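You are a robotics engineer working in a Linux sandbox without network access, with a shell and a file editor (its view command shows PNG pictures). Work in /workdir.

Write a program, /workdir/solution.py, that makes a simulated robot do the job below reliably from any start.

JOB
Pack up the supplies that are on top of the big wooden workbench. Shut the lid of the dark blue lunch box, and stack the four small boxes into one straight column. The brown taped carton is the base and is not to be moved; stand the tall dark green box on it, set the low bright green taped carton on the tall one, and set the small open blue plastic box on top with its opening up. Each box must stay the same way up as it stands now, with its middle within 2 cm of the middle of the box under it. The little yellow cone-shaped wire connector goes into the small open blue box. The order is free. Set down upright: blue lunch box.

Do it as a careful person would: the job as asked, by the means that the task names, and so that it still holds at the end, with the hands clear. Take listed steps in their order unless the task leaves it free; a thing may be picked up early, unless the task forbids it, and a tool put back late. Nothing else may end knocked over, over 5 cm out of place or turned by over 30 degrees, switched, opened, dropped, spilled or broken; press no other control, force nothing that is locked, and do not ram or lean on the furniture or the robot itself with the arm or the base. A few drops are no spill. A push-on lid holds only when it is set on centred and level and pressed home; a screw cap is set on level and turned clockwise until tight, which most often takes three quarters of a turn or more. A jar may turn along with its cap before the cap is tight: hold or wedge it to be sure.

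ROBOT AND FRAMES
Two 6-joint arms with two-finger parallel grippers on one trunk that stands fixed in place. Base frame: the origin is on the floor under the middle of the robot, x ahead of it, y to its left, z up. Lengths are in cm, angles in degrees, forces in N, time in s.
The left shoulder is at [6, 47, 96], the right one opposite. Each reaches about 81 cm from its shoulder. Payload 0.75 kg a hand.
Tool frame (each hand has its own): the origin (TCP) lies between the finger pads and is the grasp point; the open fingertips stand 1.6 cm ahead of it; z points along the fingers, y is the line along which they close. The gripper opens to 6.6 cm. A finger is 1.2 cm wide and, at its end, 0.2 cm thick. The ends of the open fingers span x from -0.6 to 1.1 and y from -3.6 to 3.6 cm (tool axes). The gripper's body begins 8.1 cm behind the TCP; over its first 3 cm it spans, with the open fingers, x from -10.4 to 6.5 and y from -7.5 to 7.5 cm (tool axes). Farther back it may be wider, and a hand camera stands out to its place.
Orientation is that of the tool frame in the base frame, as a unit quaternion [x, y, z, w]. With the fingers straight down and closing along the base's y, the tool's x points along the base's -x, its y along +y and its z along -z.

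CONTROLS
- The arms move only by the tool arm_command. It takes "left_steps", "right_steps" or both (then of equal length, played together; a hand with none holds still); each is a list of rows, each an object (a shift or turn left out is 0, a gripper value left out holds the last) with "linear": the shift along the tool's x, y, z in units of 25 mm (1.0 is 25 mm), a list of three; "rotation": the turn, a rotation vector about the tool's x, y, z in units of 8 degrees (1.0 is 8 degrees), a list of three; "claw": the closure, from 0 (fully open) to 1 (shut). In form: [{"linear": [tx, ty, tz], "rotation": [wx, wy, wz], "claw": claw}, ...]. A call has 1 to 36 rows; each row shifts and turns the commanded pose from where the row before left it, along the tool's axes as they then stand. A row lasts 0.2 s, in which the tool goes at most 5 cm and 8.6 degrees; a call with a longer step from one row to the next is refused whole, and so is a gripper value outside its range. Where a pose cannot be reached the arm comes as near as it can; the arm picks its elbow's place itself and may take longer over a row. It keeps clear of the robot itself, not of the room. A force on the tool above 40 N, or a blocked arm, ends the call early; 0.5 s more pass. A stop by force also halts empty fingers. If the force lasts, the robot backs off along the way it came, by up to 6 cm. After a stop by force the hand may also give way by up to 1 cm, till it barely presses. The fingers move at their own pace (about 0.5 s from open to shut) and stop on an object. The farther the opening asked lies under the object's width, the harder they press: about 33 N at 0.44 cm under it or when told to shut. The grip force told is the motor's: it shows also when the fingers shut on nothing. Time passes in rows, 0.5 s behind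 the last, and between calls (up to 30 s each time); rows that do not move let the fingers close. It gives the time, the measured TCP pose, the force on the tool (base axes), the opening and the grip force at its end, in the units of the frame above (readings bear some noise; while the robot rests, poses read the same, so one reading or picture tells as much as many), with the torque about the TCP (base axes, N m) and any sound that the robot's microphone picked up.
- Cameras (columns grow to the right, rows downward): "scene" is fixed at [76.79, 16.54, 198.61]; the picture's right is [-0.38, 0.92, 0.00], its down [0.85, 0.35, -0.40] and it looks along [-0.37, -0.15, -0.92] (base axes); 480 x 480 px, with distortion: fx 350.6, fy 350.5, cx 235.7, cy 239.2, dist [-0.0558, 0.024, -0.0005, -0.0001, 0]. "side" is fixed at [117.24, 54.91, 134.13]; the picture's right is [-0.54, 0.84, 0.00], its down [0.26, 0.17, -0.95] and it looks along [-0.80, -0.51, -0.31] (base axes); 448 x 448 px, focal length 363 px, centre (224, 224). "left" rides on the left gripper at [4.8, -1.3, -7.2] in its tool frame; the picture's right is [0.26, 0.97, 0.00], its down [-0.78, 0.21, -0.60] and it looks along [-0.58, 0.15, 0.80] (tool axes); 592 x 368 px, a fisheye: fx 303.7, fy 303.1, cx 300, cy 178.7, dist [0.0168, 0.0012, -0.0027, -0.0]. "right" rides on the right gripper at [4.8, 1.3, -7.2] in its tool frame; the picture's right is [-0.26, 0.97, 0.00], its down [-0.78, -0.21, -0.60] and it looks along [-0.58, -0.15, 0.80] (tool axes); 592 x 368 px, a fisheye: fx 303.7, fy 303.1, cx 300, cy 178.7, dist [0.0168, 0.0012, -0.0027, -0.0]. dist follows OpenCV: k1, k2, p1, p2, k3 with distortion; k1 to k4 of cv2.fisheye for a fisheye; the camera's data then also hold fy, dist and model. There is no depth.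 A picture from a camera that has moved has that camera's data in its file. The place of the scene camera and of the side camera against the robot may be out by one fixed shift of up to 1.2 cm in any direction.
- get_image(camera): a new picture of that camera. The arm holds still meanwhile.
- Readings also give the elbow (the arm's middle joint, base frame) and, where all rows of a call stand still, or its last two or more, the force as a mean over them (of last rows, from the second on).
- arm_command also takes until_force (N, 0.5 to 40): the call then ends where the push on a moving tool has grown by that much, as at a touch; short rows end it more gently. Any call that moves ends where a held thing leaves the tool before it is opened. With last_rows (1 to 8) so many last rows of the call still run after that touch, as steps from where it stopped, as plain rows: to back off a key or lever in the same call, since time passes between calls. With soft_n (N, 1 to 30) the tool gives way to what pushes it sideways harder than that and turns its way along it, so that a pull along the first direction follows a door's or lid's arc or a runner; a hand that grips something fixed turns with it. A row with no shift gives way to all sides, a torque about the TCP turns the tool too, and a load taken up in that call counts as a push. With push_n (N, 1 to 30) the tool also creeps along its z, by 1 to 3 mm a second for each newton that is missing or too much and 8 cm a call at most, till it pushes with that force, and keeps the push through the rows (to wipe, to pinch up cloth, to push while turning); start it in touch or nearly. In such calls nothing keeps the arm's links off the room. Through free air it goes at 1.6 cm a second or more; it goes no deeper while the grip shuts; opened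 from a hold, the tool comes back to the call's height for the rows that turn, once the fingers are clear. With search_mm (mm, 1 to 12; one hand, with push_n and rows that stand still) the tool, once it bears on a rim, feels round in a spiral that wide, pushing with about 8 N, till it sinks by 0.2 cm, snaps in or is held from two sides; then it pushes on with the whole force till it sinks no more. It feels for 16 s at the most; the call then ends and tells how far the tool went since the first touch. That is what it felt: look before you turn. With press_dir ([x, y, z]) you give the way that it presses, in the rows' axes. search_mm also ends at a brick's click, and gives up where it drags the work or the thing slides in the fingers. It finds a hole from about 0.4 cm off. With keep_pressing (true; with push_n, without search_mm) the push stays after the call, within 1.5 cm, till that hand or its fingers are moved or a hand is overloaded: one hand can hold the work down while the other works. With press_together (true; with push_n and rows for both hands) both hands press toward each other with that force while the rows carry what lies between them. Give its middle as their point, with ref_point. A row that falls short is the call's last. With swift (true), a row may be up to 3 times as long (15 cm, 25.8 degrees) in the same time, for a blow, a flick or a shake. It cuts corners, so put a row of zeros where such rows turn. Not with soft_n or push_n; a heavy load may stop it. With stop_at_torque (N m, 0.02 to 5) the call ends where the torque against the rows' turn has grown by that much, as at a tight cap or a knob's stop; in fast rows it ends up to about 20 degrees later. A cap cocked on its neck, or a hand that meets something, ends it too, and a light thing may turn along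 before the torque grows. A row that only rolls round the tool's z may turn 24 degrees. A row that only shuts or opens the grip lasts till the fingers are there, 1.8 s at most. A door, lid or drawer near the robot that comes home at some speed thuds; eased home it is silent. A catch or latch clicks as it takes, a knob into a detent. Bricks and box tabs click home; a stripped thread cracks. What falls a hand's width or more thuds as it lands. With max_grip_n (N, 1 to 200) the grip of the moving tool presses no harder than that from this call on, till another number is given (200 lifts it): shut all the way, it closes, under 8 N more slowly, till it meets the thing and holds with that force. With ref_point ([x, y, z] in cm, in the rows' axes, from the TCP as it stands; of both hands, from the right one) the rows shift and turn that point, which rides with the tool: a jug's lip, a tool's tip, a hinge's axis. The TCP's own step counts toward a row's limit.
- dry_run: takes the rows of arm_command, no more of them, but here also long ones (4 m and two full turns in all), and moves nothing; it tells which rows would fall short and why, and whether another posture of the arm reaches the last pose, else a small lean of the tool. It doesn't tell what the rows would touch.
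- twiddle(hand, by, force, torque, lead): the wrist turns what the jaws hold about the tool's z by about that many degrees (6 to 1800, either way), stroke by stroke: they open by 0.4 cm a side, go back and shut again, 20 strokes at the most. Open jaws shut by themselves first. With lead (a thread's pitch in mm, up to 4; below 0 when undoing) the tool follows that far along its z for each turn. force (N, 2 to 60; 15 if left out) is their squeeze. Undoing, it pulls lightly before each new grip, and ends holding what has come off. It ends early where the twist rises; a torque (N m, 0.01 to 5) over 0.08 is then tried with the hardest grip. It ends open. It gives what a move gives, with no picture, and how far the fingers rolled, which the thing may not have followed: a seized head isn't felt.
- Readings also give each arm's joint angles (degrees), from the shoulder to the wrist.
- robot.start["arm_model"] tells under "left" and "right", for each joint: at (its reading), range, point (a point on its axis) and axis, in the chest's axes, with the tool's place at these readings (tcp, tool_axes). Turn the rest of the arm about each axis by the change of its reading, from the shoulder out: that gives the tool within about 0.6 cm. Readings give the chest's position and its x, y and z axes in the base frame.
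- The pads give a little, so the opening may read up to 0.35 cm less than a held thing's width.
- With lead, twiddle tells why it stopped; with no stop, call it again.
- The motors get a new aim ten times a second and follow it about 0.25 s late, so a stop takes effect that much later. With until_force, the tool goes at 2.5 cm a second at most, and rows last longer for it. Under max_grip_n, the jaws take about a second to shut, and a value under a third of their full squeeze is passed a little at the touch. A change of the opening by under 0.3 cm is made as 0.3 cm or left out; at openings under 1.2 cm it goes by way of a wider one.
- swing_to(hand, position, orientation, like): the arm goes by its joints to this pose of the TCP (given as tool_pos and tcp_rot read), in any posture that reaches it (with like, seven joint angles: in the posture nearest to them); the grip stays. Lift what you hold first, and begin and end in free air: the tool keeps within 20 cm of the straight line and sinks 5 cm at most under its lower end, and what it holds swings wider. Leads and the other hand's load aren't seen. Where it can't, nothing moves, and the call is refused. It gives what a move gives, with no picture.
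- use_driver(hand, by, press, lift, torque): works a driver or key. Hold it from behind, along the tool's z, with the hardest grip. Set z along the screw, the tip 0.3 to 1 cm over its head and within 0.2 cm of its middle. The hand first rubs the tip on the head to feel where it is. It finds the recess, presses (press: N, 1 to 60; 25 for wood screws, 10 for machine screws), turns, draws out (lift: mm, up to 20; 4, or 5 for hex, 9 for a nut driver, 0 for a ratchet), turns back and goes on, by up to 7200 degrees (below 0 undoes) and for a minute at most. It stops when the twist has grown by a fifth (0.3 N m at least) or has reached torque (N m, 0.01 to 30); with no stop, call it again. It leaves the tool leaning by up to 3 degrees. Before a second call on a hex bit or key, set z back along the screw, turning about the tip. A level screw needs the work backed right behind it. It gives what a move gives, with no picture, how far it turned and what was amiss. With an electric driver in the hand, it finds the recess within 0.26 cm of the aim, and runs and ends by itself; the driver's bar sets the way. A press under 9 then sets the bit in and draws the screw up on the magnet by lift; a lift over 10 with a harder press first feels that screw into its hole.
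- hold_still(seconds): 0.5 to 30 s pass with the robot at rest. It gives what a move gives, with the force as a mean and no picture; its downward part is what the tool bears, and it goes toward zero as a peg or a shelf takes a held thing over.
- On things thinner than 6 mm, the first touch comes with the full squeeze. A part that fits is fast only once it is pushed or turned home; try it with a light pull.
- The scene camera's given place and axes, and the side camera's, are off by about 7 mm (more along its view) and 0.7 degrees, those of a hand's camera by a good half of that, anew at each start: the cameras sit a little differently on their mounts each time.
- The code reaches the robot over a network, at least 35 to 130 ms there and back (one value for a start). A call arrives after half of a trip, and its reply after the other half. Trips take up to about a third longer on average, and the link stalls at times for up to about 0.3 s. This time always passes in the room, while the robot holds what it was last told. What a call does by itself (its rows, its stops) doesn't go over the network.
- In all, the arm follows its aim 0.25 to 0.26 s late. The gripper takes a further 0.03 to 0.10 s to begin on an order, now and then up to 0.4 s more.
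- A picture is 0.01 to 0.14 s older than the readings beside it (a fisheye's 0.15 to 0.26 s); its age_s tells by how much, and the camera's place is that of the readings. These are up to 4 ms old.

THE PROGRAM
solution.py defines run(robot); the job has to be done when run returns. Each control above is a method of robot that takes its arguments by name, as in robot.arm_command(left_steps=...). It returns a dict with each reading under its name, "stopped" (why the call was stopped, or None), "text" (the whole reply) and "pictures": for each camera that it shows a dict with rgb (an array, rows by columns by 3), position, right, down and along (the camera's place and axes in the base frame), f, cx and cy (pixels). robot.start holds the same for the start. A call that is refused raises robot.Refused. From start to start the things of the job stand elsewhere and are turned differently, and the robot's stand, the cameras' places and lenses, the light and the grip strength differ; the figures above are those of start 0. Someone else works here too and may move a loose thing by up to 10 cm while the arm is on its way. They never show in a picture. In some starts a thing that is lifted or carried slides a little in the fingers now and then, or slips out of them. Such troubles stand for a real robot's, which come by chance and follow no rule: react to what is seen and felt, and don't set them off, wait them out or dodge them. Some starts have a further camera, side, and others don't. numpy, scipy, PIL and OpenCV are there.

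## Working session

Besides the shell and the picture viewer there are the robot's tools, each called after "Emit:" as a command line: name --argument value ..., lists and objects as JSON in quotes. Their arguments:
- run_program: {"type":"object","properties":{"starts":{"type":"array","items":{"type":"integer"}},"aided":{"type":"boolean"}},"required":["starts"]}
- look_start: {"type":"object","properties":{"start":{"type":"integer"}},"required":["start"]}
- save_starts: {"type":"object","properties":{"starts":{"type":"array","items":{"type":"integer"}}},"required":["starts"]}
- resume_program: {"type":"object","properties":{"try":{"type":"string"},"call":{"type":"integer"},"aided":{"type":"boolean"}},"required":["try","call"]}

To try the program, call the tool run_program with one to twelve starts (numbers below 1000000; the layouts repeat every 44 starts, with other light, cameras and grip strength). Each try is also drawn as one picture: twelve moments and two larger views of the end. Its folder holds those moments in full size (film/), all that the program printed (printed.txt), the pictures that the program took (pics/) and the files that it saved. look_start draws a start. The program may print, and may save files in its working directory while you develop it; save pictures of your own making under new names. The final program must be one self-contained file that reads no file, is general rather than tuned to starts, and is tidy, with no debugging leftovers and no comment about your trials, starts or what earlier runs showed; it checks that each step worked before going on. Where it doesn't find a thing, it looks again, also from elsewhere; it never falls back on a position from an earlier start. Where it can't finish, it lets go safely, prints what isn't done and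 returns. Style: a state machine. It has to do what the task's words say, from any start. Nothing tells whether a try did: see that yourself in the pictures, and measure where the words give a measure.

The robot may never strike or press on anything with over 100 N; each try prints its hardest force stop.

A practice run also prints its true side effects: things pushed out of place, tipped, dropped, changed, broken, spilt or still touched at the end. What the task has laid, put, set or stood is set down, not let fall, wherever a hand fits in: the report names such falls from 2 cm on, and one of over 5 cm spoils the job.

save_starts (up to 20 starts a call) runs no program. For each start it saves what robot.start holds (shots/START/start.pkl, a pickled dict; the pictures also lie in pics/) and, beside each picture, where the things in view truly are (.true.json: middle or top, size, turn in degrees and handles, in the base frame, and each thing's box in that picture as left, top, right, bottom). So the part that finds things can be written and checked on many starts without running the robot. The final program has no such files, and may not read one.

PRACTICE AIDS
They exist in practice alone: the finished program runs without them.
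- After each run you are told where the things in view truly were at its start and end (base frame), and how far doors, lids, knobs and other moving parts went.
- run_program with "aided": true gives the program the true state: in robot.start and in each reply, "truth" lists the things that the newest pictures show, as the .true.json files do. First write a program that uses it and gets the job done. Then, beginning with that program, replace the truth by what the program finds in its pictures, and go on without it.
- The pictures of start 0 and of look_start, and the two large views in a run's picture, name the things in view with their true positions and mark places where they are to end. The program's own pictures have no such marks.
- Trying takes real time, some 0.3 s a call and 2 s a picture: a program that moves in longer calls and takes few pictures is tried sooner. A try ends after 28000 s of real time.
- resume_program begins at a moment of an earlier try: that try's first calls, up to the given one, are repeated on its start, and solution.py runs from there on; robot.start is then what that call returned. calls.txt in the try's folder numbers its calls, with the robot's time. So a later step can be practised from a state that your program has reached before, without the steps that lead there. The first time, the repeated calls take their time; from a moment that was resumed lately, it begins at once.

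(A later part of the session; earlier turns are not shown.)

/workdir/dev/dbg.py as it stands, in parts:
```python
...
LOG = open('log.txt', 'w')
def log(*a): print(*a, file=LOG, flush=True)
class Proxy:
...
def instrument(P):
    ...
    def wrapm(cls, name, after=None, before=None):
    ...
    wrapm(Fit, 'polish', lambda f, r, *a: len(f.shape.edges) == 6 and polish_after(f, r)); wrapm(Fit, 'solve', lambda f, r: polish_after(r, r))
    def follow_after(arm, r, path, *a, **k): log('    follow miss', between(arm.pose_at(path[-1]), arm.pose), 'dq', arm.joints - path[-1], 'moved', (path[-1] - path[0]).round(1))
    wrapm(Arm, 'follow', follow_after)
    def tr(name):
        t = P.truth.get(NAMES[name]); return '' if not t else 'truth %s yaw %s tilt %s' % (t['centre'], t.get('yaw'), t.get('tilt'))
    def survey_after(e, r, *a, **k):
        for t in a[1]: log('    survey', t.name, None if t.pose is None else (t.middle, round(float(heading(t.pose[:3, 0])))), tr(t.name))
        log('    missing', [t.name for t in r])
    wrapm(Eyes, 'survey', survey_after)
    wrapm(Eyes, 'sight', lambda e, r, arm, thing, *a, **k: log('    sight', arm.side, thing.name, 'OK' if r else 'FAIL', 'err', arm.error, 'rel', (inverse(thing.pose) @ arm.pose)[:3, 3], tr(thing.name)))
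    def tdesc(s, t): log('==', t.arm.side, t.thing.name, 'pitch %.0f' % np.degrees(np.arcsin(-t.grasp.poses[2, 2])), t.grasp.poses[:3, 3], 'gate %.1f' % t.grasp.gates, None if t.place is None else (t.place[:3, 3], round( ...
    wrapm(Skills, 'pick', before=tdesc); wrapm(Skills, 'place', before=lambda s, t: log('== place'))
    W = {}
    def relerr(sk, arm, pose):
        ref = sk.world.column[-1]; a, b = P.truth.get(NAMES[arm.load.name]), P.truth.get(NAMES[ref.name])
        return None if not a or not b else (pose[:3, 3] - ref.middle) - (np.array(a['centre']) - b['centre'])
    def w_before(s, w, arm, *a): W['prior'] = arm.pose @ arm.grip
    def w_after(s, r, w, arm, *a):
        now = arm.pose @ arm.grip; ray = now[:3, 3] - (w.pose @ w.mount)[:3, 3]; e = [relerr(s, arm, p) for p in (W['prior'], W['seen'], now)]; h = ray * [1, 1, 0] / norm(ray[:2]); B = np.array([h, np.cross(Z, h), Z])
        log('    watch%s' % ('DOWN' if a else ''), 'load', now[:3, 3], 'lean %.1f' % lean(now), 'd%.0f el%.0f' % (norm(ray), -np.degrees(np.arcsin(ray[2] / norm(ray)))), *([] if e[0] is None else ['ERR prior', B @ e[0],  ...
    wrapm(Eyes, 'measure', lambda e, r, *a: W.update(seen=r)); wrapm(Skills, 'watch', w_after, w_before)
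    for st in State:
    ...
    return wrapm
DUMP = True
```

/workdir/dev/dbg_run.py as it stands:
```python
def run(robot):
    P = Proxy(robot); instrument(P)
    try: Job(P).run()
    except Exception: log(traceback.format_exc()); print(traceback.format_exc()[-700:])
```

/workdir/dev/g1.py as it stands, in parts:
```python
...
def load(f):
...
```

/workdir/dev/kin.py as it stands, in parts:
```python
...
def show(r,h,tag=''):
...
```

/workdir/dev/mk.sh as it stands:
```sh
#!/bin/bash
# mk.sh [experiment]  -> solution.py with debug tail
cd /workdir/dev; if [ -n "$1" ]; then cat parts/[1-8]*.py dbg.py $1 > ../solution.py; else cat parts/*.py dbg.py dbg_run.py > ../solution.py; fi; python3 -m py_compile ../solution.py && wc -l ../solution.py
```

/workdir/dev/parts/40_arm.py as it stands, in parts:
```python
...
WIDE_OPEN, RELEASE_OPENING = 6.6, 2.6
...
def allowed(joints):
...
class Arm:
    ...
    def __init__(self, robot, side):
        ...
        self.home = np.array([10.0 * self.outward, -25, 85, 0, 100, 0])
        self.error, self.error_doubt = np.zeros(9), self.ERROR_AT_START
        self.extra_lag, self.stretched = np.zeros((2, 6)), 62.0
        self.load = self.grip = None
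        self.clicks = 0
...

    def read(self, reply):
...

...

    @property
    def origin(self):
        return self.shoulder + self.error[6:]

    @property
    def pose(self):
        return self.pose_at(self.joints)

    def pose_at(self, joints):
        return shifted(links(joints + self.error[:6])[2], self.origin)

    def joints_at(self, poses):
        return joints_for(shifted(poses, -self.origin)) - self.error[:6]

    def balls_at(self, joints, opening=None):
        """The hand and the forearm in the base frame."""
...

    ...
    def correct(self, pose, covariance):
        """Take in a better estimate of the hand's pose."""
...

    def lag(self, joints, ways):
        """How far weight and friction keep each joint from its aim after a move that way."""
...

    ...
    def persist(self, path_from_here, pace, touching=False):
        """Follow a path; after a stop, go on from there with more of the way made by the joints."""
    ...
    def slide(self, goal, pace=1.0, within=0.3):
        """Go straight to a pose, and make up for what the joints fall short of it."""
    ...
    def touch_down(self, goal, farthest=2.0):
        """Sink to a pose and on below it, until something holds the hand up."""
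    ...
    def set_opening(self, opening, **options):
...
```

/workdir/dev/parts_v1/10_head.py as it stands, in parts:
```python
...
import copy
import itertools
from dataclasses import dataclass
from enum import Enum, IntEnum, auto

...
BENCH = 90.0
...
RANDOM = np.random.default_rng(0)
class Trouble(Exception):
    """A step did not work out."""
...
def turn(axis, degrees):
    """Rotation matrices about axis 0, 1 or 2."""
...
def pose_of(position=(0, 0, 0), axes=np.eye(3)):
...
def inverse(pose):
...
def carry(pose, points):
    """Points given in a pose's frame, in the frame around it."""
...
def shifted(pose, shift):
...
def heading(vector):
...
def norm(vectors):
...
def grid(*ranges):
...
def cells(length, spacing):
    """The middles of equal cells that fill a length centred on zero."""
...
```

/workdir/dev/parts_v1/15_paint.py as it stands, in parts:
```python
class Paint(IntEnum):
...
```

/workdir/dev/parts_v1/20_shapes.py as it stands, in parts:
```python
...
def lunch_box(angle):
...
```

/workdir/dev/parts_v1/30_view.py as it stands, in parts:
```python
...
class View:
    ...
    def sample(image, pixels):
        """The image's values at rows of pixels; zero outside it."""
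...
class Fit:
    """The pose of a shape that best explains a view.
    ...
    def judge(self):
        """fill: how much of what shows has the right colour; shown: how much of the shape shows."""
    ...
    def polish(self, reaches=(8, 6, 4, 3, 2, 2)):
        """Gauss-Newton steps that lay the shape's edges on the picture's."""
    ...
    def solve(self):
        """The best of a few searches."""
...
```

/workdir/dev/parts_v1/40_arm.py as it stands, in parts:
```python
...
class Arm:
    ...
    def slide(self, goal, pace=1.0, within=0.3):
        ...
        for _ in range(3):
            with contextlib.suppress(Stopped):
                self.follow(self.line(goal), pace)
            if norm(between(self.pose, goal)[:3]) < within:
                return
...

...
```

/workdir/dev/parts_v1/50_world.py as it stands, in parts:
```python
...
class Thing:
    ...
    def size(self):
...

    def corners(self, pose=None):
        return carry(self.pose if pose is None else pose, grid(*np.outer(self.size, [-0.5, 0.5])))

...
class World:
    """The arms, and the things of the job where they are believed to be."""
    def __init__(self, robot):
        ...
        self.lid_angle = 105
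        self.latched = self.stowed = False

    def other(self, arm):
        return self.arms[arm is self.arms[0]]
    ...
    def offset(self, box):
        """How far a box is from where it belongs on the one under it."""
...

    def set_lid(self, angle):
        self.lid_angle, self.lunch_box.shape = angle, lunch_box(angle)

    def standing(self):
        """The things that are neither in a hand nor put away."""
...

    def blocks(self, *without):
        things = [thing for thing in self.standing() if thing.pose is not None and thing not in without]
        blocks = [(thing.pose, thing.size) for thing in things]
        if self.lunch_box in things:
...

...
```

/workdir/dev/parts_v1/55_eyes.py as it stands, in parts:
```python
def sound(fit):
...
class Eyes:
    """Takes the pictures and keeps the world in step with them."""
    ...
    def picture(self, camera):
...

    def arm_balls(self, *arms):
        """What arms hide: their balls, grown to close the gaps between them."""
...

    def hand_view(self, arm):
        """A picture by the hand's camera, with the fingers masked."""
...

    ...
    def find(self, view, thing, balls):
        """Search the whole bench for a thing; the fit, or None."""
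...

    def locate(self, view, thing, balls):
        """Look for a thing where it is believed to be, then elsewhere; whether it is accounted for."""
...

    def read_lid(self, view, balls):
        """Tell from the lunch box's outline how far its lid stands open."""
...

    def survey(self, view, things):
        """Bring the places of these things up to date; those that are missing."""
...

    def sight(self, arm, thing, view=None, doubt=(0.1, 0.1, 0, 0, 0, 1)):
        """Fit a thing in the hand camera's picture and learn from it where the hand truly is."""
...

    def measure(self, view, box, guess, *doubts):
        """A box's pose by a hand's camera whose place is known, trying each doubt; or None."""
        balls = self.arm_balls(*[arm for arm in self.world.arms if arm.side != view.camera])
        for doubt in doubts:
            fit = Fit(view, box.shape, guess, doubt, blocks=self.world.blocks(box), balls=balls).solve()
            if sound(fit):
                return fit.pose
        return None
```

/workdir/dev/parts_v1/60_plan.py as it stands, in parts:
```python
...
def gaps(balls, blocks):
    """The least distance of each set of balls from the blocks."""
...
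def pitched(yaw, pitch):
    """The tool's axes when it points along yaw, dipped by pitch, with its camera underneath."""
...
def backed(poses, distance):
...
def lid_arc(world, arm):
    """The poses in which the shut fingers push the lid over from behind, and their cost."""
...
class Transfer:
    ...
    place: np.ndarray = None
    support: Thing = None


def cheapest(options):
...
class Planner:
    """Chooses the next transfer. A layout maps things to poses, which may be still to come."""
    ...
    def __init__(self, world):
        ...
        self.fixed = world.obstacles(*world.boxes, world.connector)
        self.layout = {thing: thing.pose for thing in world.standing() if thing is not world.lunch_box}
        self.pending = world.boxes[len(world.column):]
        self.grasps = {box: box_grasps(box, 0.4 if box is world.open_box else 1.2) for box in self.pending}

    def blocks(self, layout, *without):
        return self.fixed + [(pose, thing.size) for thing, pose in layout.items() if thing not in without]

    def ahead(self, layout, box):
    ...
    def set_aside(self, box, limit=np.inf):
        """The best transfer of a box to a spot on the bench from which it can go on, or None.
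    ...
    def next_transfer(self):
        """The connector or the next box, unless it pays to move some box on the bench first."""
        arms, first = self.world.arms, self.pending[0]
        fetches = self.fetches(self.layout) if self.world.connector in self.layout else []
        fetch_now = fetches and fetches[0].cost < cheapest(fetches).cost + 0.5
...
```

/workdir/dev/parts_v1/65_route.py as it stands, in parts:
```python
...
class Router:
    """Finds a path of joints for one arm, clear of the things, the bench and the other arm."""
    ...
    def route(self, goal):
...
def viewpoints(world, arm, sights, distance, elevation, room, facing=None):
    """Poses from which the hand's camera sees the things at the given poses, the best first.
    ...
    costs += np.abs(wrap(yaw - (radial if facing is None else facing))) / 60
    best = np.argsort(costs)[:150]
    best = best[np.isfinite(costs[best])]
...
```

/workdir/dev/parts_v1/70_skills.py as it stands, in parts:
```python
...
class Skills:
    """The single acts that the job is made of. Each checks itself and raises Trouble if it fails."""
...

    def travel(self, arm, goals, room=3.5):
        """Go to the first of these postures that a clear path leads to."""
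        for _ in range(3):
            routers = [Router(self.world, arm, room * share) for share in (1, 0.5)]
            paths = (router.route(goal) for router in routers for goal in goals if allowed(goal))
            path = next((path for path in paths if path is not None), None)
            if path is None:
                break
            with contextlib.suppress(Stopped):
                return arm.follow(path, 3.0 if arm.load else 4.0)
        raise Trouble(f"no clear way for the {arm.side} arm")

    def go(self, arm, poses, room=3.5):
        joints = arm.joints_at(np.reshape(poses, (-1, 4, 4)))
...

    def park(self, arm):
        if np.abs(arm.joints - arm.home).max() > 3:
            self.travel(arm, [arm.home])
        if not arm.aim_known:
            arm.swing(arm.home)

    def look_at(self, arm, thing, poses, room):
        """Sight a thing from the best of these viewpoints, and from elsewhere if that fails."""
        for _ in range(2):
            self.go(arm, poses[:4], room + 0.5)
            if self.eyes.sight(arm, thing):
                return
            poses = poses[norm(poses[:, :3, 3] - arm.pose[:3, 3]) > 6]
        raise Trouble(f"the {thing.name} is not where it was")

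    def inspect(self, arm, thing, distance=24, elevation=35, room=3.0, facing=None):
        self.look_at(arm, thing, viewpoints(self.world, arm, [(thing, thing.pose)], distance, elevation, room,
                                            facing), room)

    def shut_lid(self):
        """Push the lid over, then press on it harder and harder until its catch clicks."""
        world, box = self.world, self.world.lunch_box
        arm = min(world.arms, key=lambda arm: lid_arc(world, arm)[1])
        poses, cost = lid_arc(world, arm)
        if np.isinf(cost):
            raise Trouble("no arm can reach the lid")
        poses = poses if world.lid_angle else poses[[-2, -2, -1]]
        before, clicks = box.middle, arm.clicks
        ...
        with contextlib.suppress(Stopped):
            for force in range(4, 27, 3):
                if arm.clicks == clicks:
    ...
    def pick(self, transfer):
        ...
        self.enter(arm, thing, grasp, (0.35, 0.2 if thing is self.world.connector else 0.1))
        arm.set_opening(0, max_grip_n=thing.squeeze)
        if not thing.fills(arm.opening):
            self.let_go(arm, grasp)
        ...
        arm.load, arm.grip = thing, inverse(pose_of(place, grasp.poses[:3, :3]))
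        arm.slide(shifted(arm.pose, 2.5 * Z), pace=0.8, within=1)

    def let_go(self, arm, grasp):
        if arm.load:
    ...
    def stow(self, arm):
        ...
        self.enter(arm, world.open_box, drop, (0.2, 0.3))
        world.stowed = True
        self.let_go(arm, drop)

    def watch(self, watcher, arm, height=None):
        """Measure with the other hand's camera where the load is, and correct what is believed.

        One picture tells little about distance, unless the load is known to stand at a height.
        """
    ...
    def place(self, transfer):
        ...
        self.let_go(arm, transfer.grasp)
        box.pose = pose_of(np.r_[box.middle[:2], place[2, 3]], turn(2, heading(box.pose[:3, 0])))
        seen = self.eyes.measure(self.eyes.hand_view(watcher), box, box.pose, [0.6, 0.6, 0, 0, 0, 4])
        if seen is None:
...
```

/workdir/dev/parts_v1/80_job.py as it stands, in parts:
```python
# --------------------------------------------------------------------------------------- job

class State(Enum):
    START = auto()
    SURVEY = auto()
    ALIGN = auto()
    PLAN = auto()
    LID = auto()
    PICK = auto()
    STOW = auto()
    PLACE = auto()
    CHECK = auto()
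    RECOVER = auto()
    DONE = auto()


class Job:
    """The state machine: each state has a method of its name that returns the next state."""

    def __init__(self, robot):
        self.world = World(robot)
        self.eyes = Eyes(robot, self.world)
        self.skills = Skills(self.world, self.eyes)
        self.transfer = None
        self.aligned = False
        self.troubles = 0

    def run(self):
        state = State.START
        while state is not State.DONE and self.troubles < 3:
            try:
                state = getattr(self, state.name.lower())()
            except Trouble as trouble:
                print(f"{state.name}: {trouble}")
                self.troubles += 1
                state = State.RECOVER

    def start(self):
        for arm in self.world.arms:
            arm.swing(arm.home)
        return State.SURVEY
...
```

```bash
cd /workdir/dev; python3 - <<'EOF'
def sub(p, old, new, n=1):
    s=open(p).read(); assert s.count(old)>=1, (p, old); open(p,'w').write(s.replace(old,new) if n==0 else s.replace(old,new,n))
def cut(p, a, b, new):
    s=open(p).read(); i=s.index(a); j=s.index(b,i) if b else len(s); open(p,'w').write(s[:i]+new+s[j:])

sub('parts/10_head.py','import itertools\n','import itertools\nfrom collections import Counter\n')
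p='parts/40_arm.py'
sub(p,'''        self.error, self.error_doubt = np.zeros(9), self.ERROR_AT_START
        self.extra_lag''','''        self.error, self.error_doubt = np.zeros(9), self.ERROR_AT_START
        self.extra_lag''')
sub(p,'''    def lag(self, joints, ways):''','''    def forget_error(self):
        self.error, self.error_doubt = np.zeros(9), self.ERROR_AT_START

    def lag(self, joints, ways):''')

p='parts/50_world.py'
sub(p,'''    def corners(self, pose=None):''','''    def stood_under(self, pose):
        """Its pose when it stands upright on the bench under this one."""
        return pose_of(np.r_[pose[:2, 3], BENCH + self.size[2] / 2], turn(2, heading(pose[:3, 0])))

    def corners(self, pose=None):''')
sub(p,'''        self.latched = self.stowed = False
''','''        self.latched = self.stowed = False
        self.whim = 0.0  # random cost that makes a choice come out differently after it has failed
''')
cut(p,'''    @property
    def column(self):''','    def set_lid','''    @property
    def pile(self):
        """The base and the boxes that are somewhere above it."""
        return [self.base] + [box for box in self.boxes[1:] if box in self.placed()
                              and box.middle[2] > BENCH + box.size[2] / 2 + 2]

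    @property
    def column(self):
        """The boxes that stand well on one another, from the base up."""
        def stands_well(box):
            return box in self.pile and self.base.pose is not None and norm(self.offset(box)) < 1.4

        return [self.base, *itertools.takewhile(stands_well, self.boxes[1:])]

''')
sub(p,'''    def blocks(self, *without):
        things = [thing for thing in self.standing() if thing.pose is not None and thing not in without]
''','''    def placed(self):
        return [thing for thing in self.standing() if thing.pose is not None]

    def blocks(self, *without):
        things = [thing for thing in self.placed() if thing not in without]
''')

p='parts/55_eyes.py'
cut(p,'    def locate(self','    def read_lid','''    def locate(self, view, thing, balls, insist):
        """Look for a thing where it is believed to be, then elsewhere; whether it is accounted for.

        A thing whose place is hidden counts as there, unless we insist on seeing it.
        """
        for doubt in () if thing.pose is None else (0.7, 2.0):
            fit = Fit(view, thing.shape, thing.pose, [doubt, doubt, 0, 0, 0, 7 * doubt],
                      blocks=self.world.blocks(thing), balls=balls).judge()
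            if fit.shown < 0.5 and not insist:
                return True
            if sound(fit.search(8, 120).polish((3, 2, 2))):
                if doubt * norm(fit.state) > 1.1:
                    thing.pose = fit.pose
                return True
        fit = self.find(view, thing, balls)
        if fit:
            thing.pose = fit.pose
        return fit is not None

''')
cut(p,'    def survey(self','    def sight','''    def survey(self, view, things, insist=False):
        """Bring the places of these things up to date; those that are missing."""
        world, balls = self.world, self.arms_in(view)
        if world.lunch_box in things and world.lunch_box.pose is not None and not world.latched:
            self.read_lid(view, balls)
        things = sorted(things, key=lambda thing: 0 if thing.pose is None else -thing.middle[2])
        missing = [thing for thing in things
                   if thing not in world.pile[:-1] and not self.locate(view, thing, balls, insist)]
        corners = [thing.corners() for thing in things if thing not in missing]
        world.front = min([world.front] + [points[:, 0].min() - 0.5 for points in corners])
        return missing

    def spilt(self, view):
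        """Whether the connector, let go in the open box, shows beside it rather than in it."""
        box, connector = self.world.open_box, self.world.connector
        mouth = grid(*[cells(length - 1, 0.2) for length in box.size[:2]], [box.size[2] / 2])
        pixels = view.pixels(carry(inverse(view.pose) @ box.pose, mouth))
        if view.sample(view.matches[Paint.YELLOW], pixels[None]).max() > 0.5:
            return False
        fit = self.find(view, connector, self.arms_in(view))
        if fit is None or norm(fit.pose[:3, 3] - box.middle) > 20:
            return False
        connector.pose = fit.pose
        return True

''')
cut(p,'    def arm_balls(self','    def hand_view','''    def arms_in(self, view):
        """What the arms hide in a view: their balls, grown to close the gaps between them."""
        arms = [arm for arm in self.world.arms if arm.side != view.camera]
        return np.concatenate([arm.balls_at(arm.joints) for arm in arms]) + [0, 0, 0, 1.0]

''')
cut(p,'    def sight(self','    def measure','''    def sight(self, arm, thing):
        """Fit a thing in the hand camera's picture and learn from it where the hand truly is."""
        view, camera_doubt = self.hand_view(arm), arm.camera_doubt()
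        blocks = self.world.blocks(thing) + [(hand.pose @ hand.grip, hand.load.size)
                                             for hand in self.world.arms if hand.load]
        fit = Fit(view, thing.shape, thing.pose, [0.1, 0.1, 0, 0, 0, 1], camera_doubt, arm.pose[:3, 3],
                  blocks, self.arms_in(view)).solve()
        if not sound(fit) or norm(fit.state) > 5.5:
            return False
        thing.pose = fit.pose
        arm.correct(fit.camera @ inverse(arm.mount), camera_doubt @ fit.covariance[-6:, -6:] @ camera_doubt.T)
        return True

''')
sub(p,'''        balls = self.arm_balls(*[arm for arm in self.world.arms if arm.side != view.camera])
        for doubt in doubts:
            fit = Fit(view, box.shape, guess, doubt, blocks=self.world.blocks(box), balls=balls).solve()
''','''        for doubt in doubts:
            fit = Fit(view, box.shape, guess, doubt, blocks=self.world.blocks(box),
                      balls=self.arms_in(view)).solve()
''')

p='parts/60_plan.py'
sub(p,"for thing in world.standing() if thing is not world.lunch_box}","for thing in world.placed() if thing is not world.lunch_box}")
sub(p,'''for box in self.pending}

    def blocks''','''for box in self.pending}
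        for grasps in self.grasps.values():
            grasps.costs += RANDOM.uniform(0, world.whim, len(grasps.costs))

    def blocks''')
sub(p,'''    support: Thing = None
''','''    support: Thing = None
    joints_at_grip: np.ndarray = None
''')
sub(p,'''        arms, first = self.world.arms, self.pending[0]
''','''        arms, first, top = self.world.arms, self.pending[0], self.world.pile[-1]
        if top in self.pending[1:]:
            transfer = self.set_aside(top)
            if transfer is None:
                raise Trouble(f"no arm can take the {top.name} off the column")
            return transfer
''')
sub('parts/65_route.py','''    best = np.argsort(costs)[:150]''','''    costs += RANDOM.uniform(0, world.whim, len(costs))
    best = np.argsort(costs)[:150]''')

p='parts/70_skills.py'
cut(p,'    def travel(self','    def go(self','''    def travel(self, arm, goals, room=3.5):
        """Go to the first of these postures that a clear path leads to."""
        def first_path():
            for router in (Router(self.world, arm, room * share) for share in (1, 0.5)):
                for path in (router.route(goal) for goal in goals if allowed(goal)):
                    if path is not None:
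                        return path
            raise Trouble(f"no clear way for the {arm.side} arm")

        arm.persist(first_path, 3.0 if arm.load else 4.0)

''')
cut(p,'    def park(self','    def look_at','''    def park(self, arm):
        if np.abs(arm.joints - arm.home).max() > 3:
            self.travel(arm, [arm.home])
        arm.extra_lag[:] = 0

    def withdraw(self, arm):
        """Take an empty hand out from between the things, back along its fingers, and park it."""
        if gaps(arm.balls_at(arm.joints), self.world.blocks()) < 2.5:
            with contextlib.suppress(Trouble):
                arm.slide(shifted(backed(arm.pose, 6), Z), within=3)
        self.park(arm)

    def other_views(self):
        """Pictures of the bench by every camera, from one place after another."""
        for camera in ("scene", "side"):
            if camera in self.eyes.robot.start["pictures"]:
                yield self.eyes.picture(camera)
        for inward, arm in itertools.product((40, 0, 70), self.world.arms):
            way = turn(2, -inward * arm.outward) @ X
            with contextlib.suppress(Trouble):
                arm.set_opening(WIDE_OPEN)
                self.go(arm, pose_of(arm.shoulder + 36 * way + 26 * Z, pitched(heading(way), 75)), 7)
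                view = self.eyes.hand_view(arm)
                self.park(arm)
                yield view

''')
sub(p,'''        poses, cost = lid_arc(world, arm)
''','''        poses, cost = lid_arc(world, arm)
''')
sub(p,'for force in range(4, 27, 3):','for force in range(4, 38, 3):')
sub(p,'''        arm.set_opening(0, max_grip_n=thing.squeeze)
''','''        with contextlib.suppress(Stopped):
            arm.set_opening(0, max_grip_n=thing.squeeze)
''')
sub(p,'''        arm.slide(shifted(arm.pose, 2.5 * Z), pace=0.8, within=1)

    def let_go''','''        transfer.joints_at_grip = arm.joints
        arm.slide(shifted(arm.pose, 2.5 * Z), pace=0.8, within=1)

    def put_back(self, transfer):
        """Set the load down again where it was taken up."""
        arm = transfer.arm
        gripped = arm.pose_at(transfer.joints_at_grip)
        with contextlib.suppress(Stopped):
            arm.slide(shifted(arm.pose, 2.5 * Z), within=2)
        self.go(arm, shifted(gripped, 4 * Z))
        arm.touch_down(shifted(gripped, 2 * Z), 5)
        self.let_go(arm, transfer.grasp)
        transfer.thing.pose = transfer.start

    def let_go''')
sub(p,'''        box.pose = pose_of(np.r_[box.middle[:2], place[2, 3]], turn(2, heading(box.pose[:3, 0])))
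''','''        box.pose = box.stood_under(box.pose)
        box.pose[2, 3] = place[2, 3]
''')
s=open(p).read().rstrip('\n')+'''

    def measure_pile(self):
        """Measure from both sides how each box of the pile stands on the one under it."""
        world, pile = self.world, self.world.pile
        weights, sums = np.zeros((len(pile) - 1, 3, 3)), np.zeros((len(pile) - 1, 3))
        for arm in world.arms:
            with contextlib.suppress(Trouble):
                arm.set_opening(WIDE_OPEN)
                self.look_at(arm, pile[-1], viewpoints(world, arm, [(box, box.pose) for box in pile], 34, 25, 5), 4)
                view = self.eyes.hand_view(arm)
                seen = [self.eyes.measure(view, box, box.pose, [0.7, 0.7, 0, 0, 0, 4], [1.8, 1.8, 0, 0, 0, 12])
                        for box in pile]
                ray = (pile[-1].middle - view.pose[:3, 3]) * [1, 1, 0]
                weight = np.eye(3) - 0.85 * np.outer(ray, ray) / (ray @ ray)
                for index, (lower, upper) in enumerate(zip(seen, seen[1:])):
                    if lower is not None and upper is not None:
                        weights[index] += weight
                        sums[index] += weight @ (upper - lower)[:3, 3]
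            self.park(arm)
        for index in reversed(range(len(pile) - 1)):
            if not weights[index].any():
                raise Trouble(f"the {pile[index + 1].name} does not show on the {pile[index].name}")
            middle = pile[index + 1].middle - np.linalg.solve(weights[index], sums[index])
            pile[index].pose = pose_of(middle, pile[index].pose[:3, :3])


'''
open(p,'w').write(s)

open('parts/80_job.py','w').write('''# --------------------------------------------------------------------------------------- job

class State(Enum):
    SURVEY = auto()
    SEARCH = auto()
    ALIGN = auto()
    PLAN = auto()
    LID = auto()
    PICK = auto()
    STOW = auto()
    PLACE = auto()
    CHECK = auto()
    RECOVER = auto()
    FINISH = auto()
    DONE = auto()


class Job:
    """The state machine: each state has a method of its name that returns the next state."""

    MOST_TROUBLES = 14
    TRIES_AT_LID = TRIES_AT_SEARCH = 3

    def __init__(self, robot):
        self.world = World(robot)
        self.eyes = Eyes(robot, self.world)
        self.skills = Skills(self.world, self.eyes)
        self.failures = (Trouble, robot.Refused)
        self.troubles = Counter()
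        self.transfer, self.missing = None, []
        self.aligned = self.checked = False

    def run(self):
        state = State.SURVEY
        while state is not State.DONE:
            try:
                state = getattr(self, state.name.lower())()
            except self.failures as trouble:
                print(f"{state.name}: {trouble}")
                self.troubles[state] += 1
                hopeless = (sum(self.troubles.values()) > self.MOST_TROUBLES
                            or self.troubles[State.SEARCH] >= self.TRIES_AT_SEARCH)
                state = State.FINISH if hopeless else State.RECOVER

    def survey(self):
        for arm in sorted(self.world.arms, key=lambda arm: -arm.pose[0, 3]):
            self.skills.park(arm)
        self.missing = self.eyes.survey(self.eyes.picture("scene"), self.world.standing())
        return State.SEARCH if self.missing else State.PLAN

    def search(self):
        """Look for what is missing from elsewhere. The boxes are stacked even without the connector."""
        for view in self.skills.other_views():
            self.missing = self.eyes.survey(view, self.missing, insist=True)
            if not self.missing:
                return State.PLAN
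        if self.missing != [self.world.connector]:
            raise Trouble(f"the {self.missing[0].name} is not to be found")
        self.world.connector.pose = None
        return State.PLAN

    def align(self):
        """A first look by each hand from well away ties its camera to the scene camera."""
        for arm in self.world.arms:
            box = min(self.world.boxes[1:], key=lambda box: norm(box.middle - arm.shoulder))
            arm.set_opening(WIDE_OPEN)
            self.skills.inspect(arm, box, distance=36, elevation=45, room=7)
            self.skills.park(arm)
        self.aligned = True
        return State.PLAN

    def plan(self):
        world = self.world
        stacked = world.column == world.boxes
        if not self.aligned:
            return State.ALIGN
        if not world.latched and self.troubles[State.LID] < self.TRIES_AT_LID:
            return State.LID
        if not self.checked and (stacked or world.pile != world.column):
            return State.CHECK
        if stacked:
            return State.FINISH
        self.transfer = Planner(world).next_transfer()
        return State.PICK

    def lid(self):
        self.skills.shut_lid()
        return State.SURVEY

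    def pick(self):
        self.checked = False
        self.skills.pick(self.transfer)
        return State.STOW if self.transfer.thing is self.world.connector else State.PLACE

    def stow(self):
        self.skills.stow(self.transfer.arm)
        self.world.whim = 0.0
        return State.SURVEY

    def place(self):
        self.skills.place(self.transfer)
        self.world.whim = 0.0
        return State.SURVEY

    def check(self):
        self.skills.measure_pile()
        self.checked = True
        return State.PLAN

    def recover(self):
        """Empty the hands, park them, and start afresh from what the cameras show."""
        for arm in sorted(self.world.arms, key=lambda arm: arm.load is not None):
            if arm.load:
                self.skills.put_back(self.transfer)
            self.skills.withdraw(arm)
        for arm in self.world.arms:
            arm.forget_error()
        self.aligned = self.checked = False
        self.world.whim += 0.6
        return State.SURVEY

    def finish(self):
        """Leave the hands empty and clear, and tell how the job stands."""
        world = self.world
        for arm in sorted(world.arms, key=lambda arm: arm.load is not None):
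            with contextlib.suppress(*self.failures):
                if arm.load:
                    self.skills.put_back(self.transfer)
            with contextlib.suppress(*self.failures):
                if arm.load:
                    arm.touch_down(arm.pose, arm.pose[2, 3] - BENCH)
                    self.skills.let_go(arm, self.transfer.grasp)
                self.skills.withdraw(arm)
        undone = [f"the {box.name} is not on the column" for box in world.boxes[len(world.column):]]
        if not undone and not self.checked:
            undone.append("the column could not be measured")
        if not world.stowed:
            undone.append("the wire connector is not in the open box")
        if not world.latched:
            undone.append("the lunch box's lid is not latched")
        print("Not done: " + "; ".join(undone) if undone else "The job is done.")
        return State.DONE


def run(robot):
    Job(robot).run()
''')
sub('parts/70_skills.py','''        world.stowed = True
        self.let_go(arm, drop)
''','''        world.stowed = True
        self.let_go(arm, drop)
        self.park(arm)
        if self.eyes.spilt(self.eyes.picture("scene")):
            world.stowed = False
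            raise Trouble("the wire connector lies beside the open box")
''')
EOF
python3 - <<'EOF'
p='/workdir/dev/dbg.py'; s=open(p).read()
s=s.replace("    wrapm(Eyes, 'survey', survey_after)\n","""    wrapm(Eyes, 'survey', survey_after)
    def spilt_after(e, r, view):
        box = e.world.open_box; mouth = grid(*[cells(l - 1, 0.2) for l in box.size[:2]], [box.size[2] / 2]); y = view.sample(view.matches[Paint.YELLOW], view.pixels(carry(inverse(view.pose) @ box.pose, mouth))[None])
        log('    == spilt', r, 'yellow max %.2f sum %.1f' % (y.max(), y.sum()), tr('wire connector'), tr('open blue box'))
    wrapm(Eyes, 'spilt', spilt_after)
    wrapm(Skills, 'measure_pile', lambda s, r: [log('    == pile', b.name, s.world.offset(b), tr(b.name)) for b in s.world.pile[1:]])
""")
s=s.replace("def log(*a): print(*a, file=LOG, flush=True)","def log(*a): print(*a, file=LOG, flush=True)")
s=s.replace("DUMP = True","DUMP = True")
open(p,'w').write(s)
EOF
./mk.sh; python3 c3.py 25,3; du -sh ../runs; df -h /workdir | tail -1
```

```text
2006 ../solution.py
25 L0.1 Wl p70 tip1.7 c4.3 | Tr p12 u0.0 q60>62 c0.0 | Bl p32 u0.0 q108>62 c1.7 | Ol p32 u1.3 q138>58 c1.0 1s
 3 L0.1 Wl p90 tip1.7 c4.0 | Tr p12 u0.0 q81>71 c0.0 | Bl p28 u2.4 q79>44 c4.0 | Ol p12 u3.9 q126>57 c1.4 1s
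374M	../runs
/dev/vda        252G  2.1G   80G   3% /
```

```bash
cd /workdir/dev; python3 - <<'EOF'
p='parts/80_job.py'; s=open(p).read()
s=s.replace('''        undone = [f"the {box.name} is not on the column" for box in world.boxes[len(world.column):]]
''','''        undone = [f"the {thing.name} was not found" for thing in self.missing]
        undone += [f"the {box.name} is not on the column" for box in world.boxes[len(world.column):]]
''')
open(p,'w').write(s)
EOF
./mk.sh
```

```text
2007 ../solution.py
```

Emit:
run_program --starts '[7,0,26,28]' --aided true

```text
start 7: the program ran to its end; ended at 366 s after 224 calls; force stops 1, the hardest at 40 N; side effects: none; picture: runs/017_start7/film.png
truly, at the start (base frame, cm): lunch box lid middle [42.8, -39.0, 101.0], turned to 105.0 degrees (shut 0.0, open 105.0); screw box middle [62.2, -20.8, 97.5], turned 0.0 degrees; box of cabinet screws middle [59.4, -1.7, 93.0], turned -163.0 degrees; box of brads middle [48.4, 15.1, 92.0], turned 0.0 degrees; wall box middle [59.1, 39.7, 93.5], turned 0.0 degrees; wire connector middle [59.3, 18.3, 91.2], turned -75.0 degrees
truly, at the end (base frame, cm): lunch box lid middle [54.4, -39.0, 96.7], turned to -0.0 degrees (shut 0.0, open 105.0); screw box middle [59.3, -1.9, 103.5], turned 17.0 degrees; box of cabinet screws middle [59.4, -1.7, 93.0], turned -163.0 degrees; box of brads middle [59.4, -1.4, 113.0], turned -41.0 degrees; wall box middle [60.1, -0.7, 118.5], turned -41.0 degrees; wire connector middle [60.9, -1.5, 116.6], turned -157.0 degrees; lunch box middle [54.1, -39.0, 92.2], turned 90.0 degrees
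truly, parts that move: lunch box lid turns from 0 (shut) to 105 (open) degrees: 105 at the start, -0 to 105 on the way, -0 at the end; hanging cleat first screw slides from 0 (shut) to 18 (open) mm: 0 at the start, 0 to 0 on the way, 0 at the end; hanging cleat second screw slides from 0 (shut) to 18 (open) mm: 0 at the start, 0 to 0 on the way, 0 at the end; heat gun switch turns from 0 (shut) to 50 (open) degrees: -0 at the start, -0 to -0 on the way, -0 at the end
The job is done.

start 0: the program ran to its end; ended at 529 s after 313 calls; force stops 0; side effects: none; picture: runs/017_start0/film.png
truly, at the start (base frame, cm): lunch box lid middle [42.8, -39.0, 101.0], turned to 105.0 degrees (shut 0.0, open 105.0); screw box middle [49.0, -18.6, 97.5], turned 0.0 degrees; box of cabinet screws middle [64.9, -6.8, 93.0], turned -127.0 degrees; box of brads middle [66.4, 12.7, 92.0], turned 0.0 degrees; wall box middle [60.7, 43.8, 93.5], turned 0.0 degrees; wire connector middle [62.1, 24.6, 91.2], turned 125.0 degrees; lunch box middle [54.0, -39.0, 92.1], turned 90.0 degrees
truly, at the end (base frame, cm): lunch box lid middle [54.2, -39.0, 96.7], turned to -0.0 degrees (shut 0.0, open 105.0); screw box middle [64.7, -7.6, 103.5], turned 52.0 degrees; box of cabinet screws middle [64.9, -6.8, 93.0], turned -127.0 degrees; box of brads middle [64.2, -7.7, 113.0], turned -144.0 degrees; wall box middle [63.9, -8.3, 118.5], turned -143.0 degrees; wire connector middle [63.3, -8.7, 116.6], turned -61.0 degrees; lunch box middle [53.9, -39.0, 92.2], turned 90.0 degrees
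truly, parts that move: lunch box lid turns from 0 (shut) to 105 (open) degrees: 105 at the start, -0 to 105 on the way, -0 at the end; hanging cleat second screw slides from 0 (shut) to 18 (open) mm: 0 at the start, 0 to 0 on the way, 0 at the end; heat gun switch turns from 0 (shut) to 50 (open) degrees: -0 at the start, -0 to -0 on the way, -0 at the end
The job is done.

start 26: the program ran to its end; ended at 1229 s after 753 calls; force stops 0; side effects: none; picture: runs/017_start26/film.png
truly, at the start (base frame, cm): lunch box lid middle [42.8, -39.0, 101.0], turned to 105.0 degrees (shut 0.0, open 105.0); screw box middle [64.8, -12.8, 97.5], turned 0.0 degrees; box of cabinet screws middle [61.8, -0.6, 93.0], turned 125.0 degrees; box of brads middle [59.8, 11.7, 92.0], turned 0.0 degrees; wall box middle [57.1, 28.0, 93.5], turned 0.0 degrees; wire connector middle [54.0, 18.5, 91.2], turned -13.0 degrees
truly, at the end (base frame, cm): lunch box lid middle [54.3, -39.0, 96.7], turned to -0.0 degrees (shut 0.0, open 105.0); screw box middle [61.5, -1.7, 103.5], turned 49.0 degrees; box of cabinet screws middle [61.8, -0.6, 93.0], turned 125.0 degrees; box of brads middle [60.6, -2.5, 113.0], turned 41.0 degrees; wall box middle [61.0, -3.9, 118.5], turned 40.0 degrees; wire connector middle [61.5, -1.9, 116.6], turned -81.0 degrees; lunch box middle [54.1, -39.0, 92.2], turned 90.0 degrees
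truly, parts that move: lunch box lid turns from 0 (shut) to 105 (open) degrees: 105 at the start, -0 to 105 on the way, -0 at the end; hanging cleat first screw slides from 0 (shut) to 18 (open) mm: 0 at the start, 0 to 0 on the way, 0 at the end; hanging cleat second screw slides from 0 (shut) to 18 (open) mm: 0 at the start, 0 to 0 on the way, 0 at the end
PICK: the wire connector does not show in front of the fingers
PLACE: the bright green carton slipped out of the fingers
PLACE: the bright green carton does not show in the hand
PLACE: the bright green carton does not show in the hand
PLACE: the open blue box does not show in the hand
PLACE: the open blue box does not stand where it was set
The job is done.

start 28: the program ran to its end; ended at 634 s after 335 calls; force stops 0; side effects: none; picture: runs/017_start28/film.png
truly, at the start (base frame, cm): lunch box lid middle [42.8, -39.0, 101.0], turned to 105.0 degrees (shut 0.0, open 105.0); screw box middle [51.0, -17.0, 97.5], turned 0.0 degrees; box of cabinet screws middle [51.6, -0.3, 93.0], turned 107.0 degrees; box of brads middle [56.9, 10.2, 92.0], turned 0.0 degrees; wall box middle [54.9, 36.1, 93.5], turned 0.0 degrees; wire connector middle [48.2, 21.8, 91.2], turned 126.0 degrees
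truly, at the end (base frame, cm): lunch box lid middle [54.4, -39.0, 96.7], turned to -0.0 degrees (shut 0.0, open 105.0); screw box middle [51.8, -0.7, 103.4], turned 85.0 degrees; box of cabinet screws middle [51.6, -0.3, 93.0], turned 107.0 degrees; box of brads middle [51.8, -0.4, 112.9], turned -50.0 degrees; wall box middle [51.7, 0.0, 118.4], turned -50.0 degrees; wire connector middle [53.1, -0.9, 116.5], turned 14.0 degrees; lunch box middle [54.2, -39.0, 92.2], turned 90.0 degrees
truly, parts that move: lunch box lid turns from 0 (shut) to 105 (open) degrees: 105 at the start, -0 to 105 on the way, -0 at the end; hanging cleat second screw slides from 0 (shut) to 18 (open) mm: 0 at the start, 0 to 0 on the way, 0 at the end
PICK: the wire connector does not show in front of the fingers
PLACE: the right hand meets nothing under it
The job is done.
```

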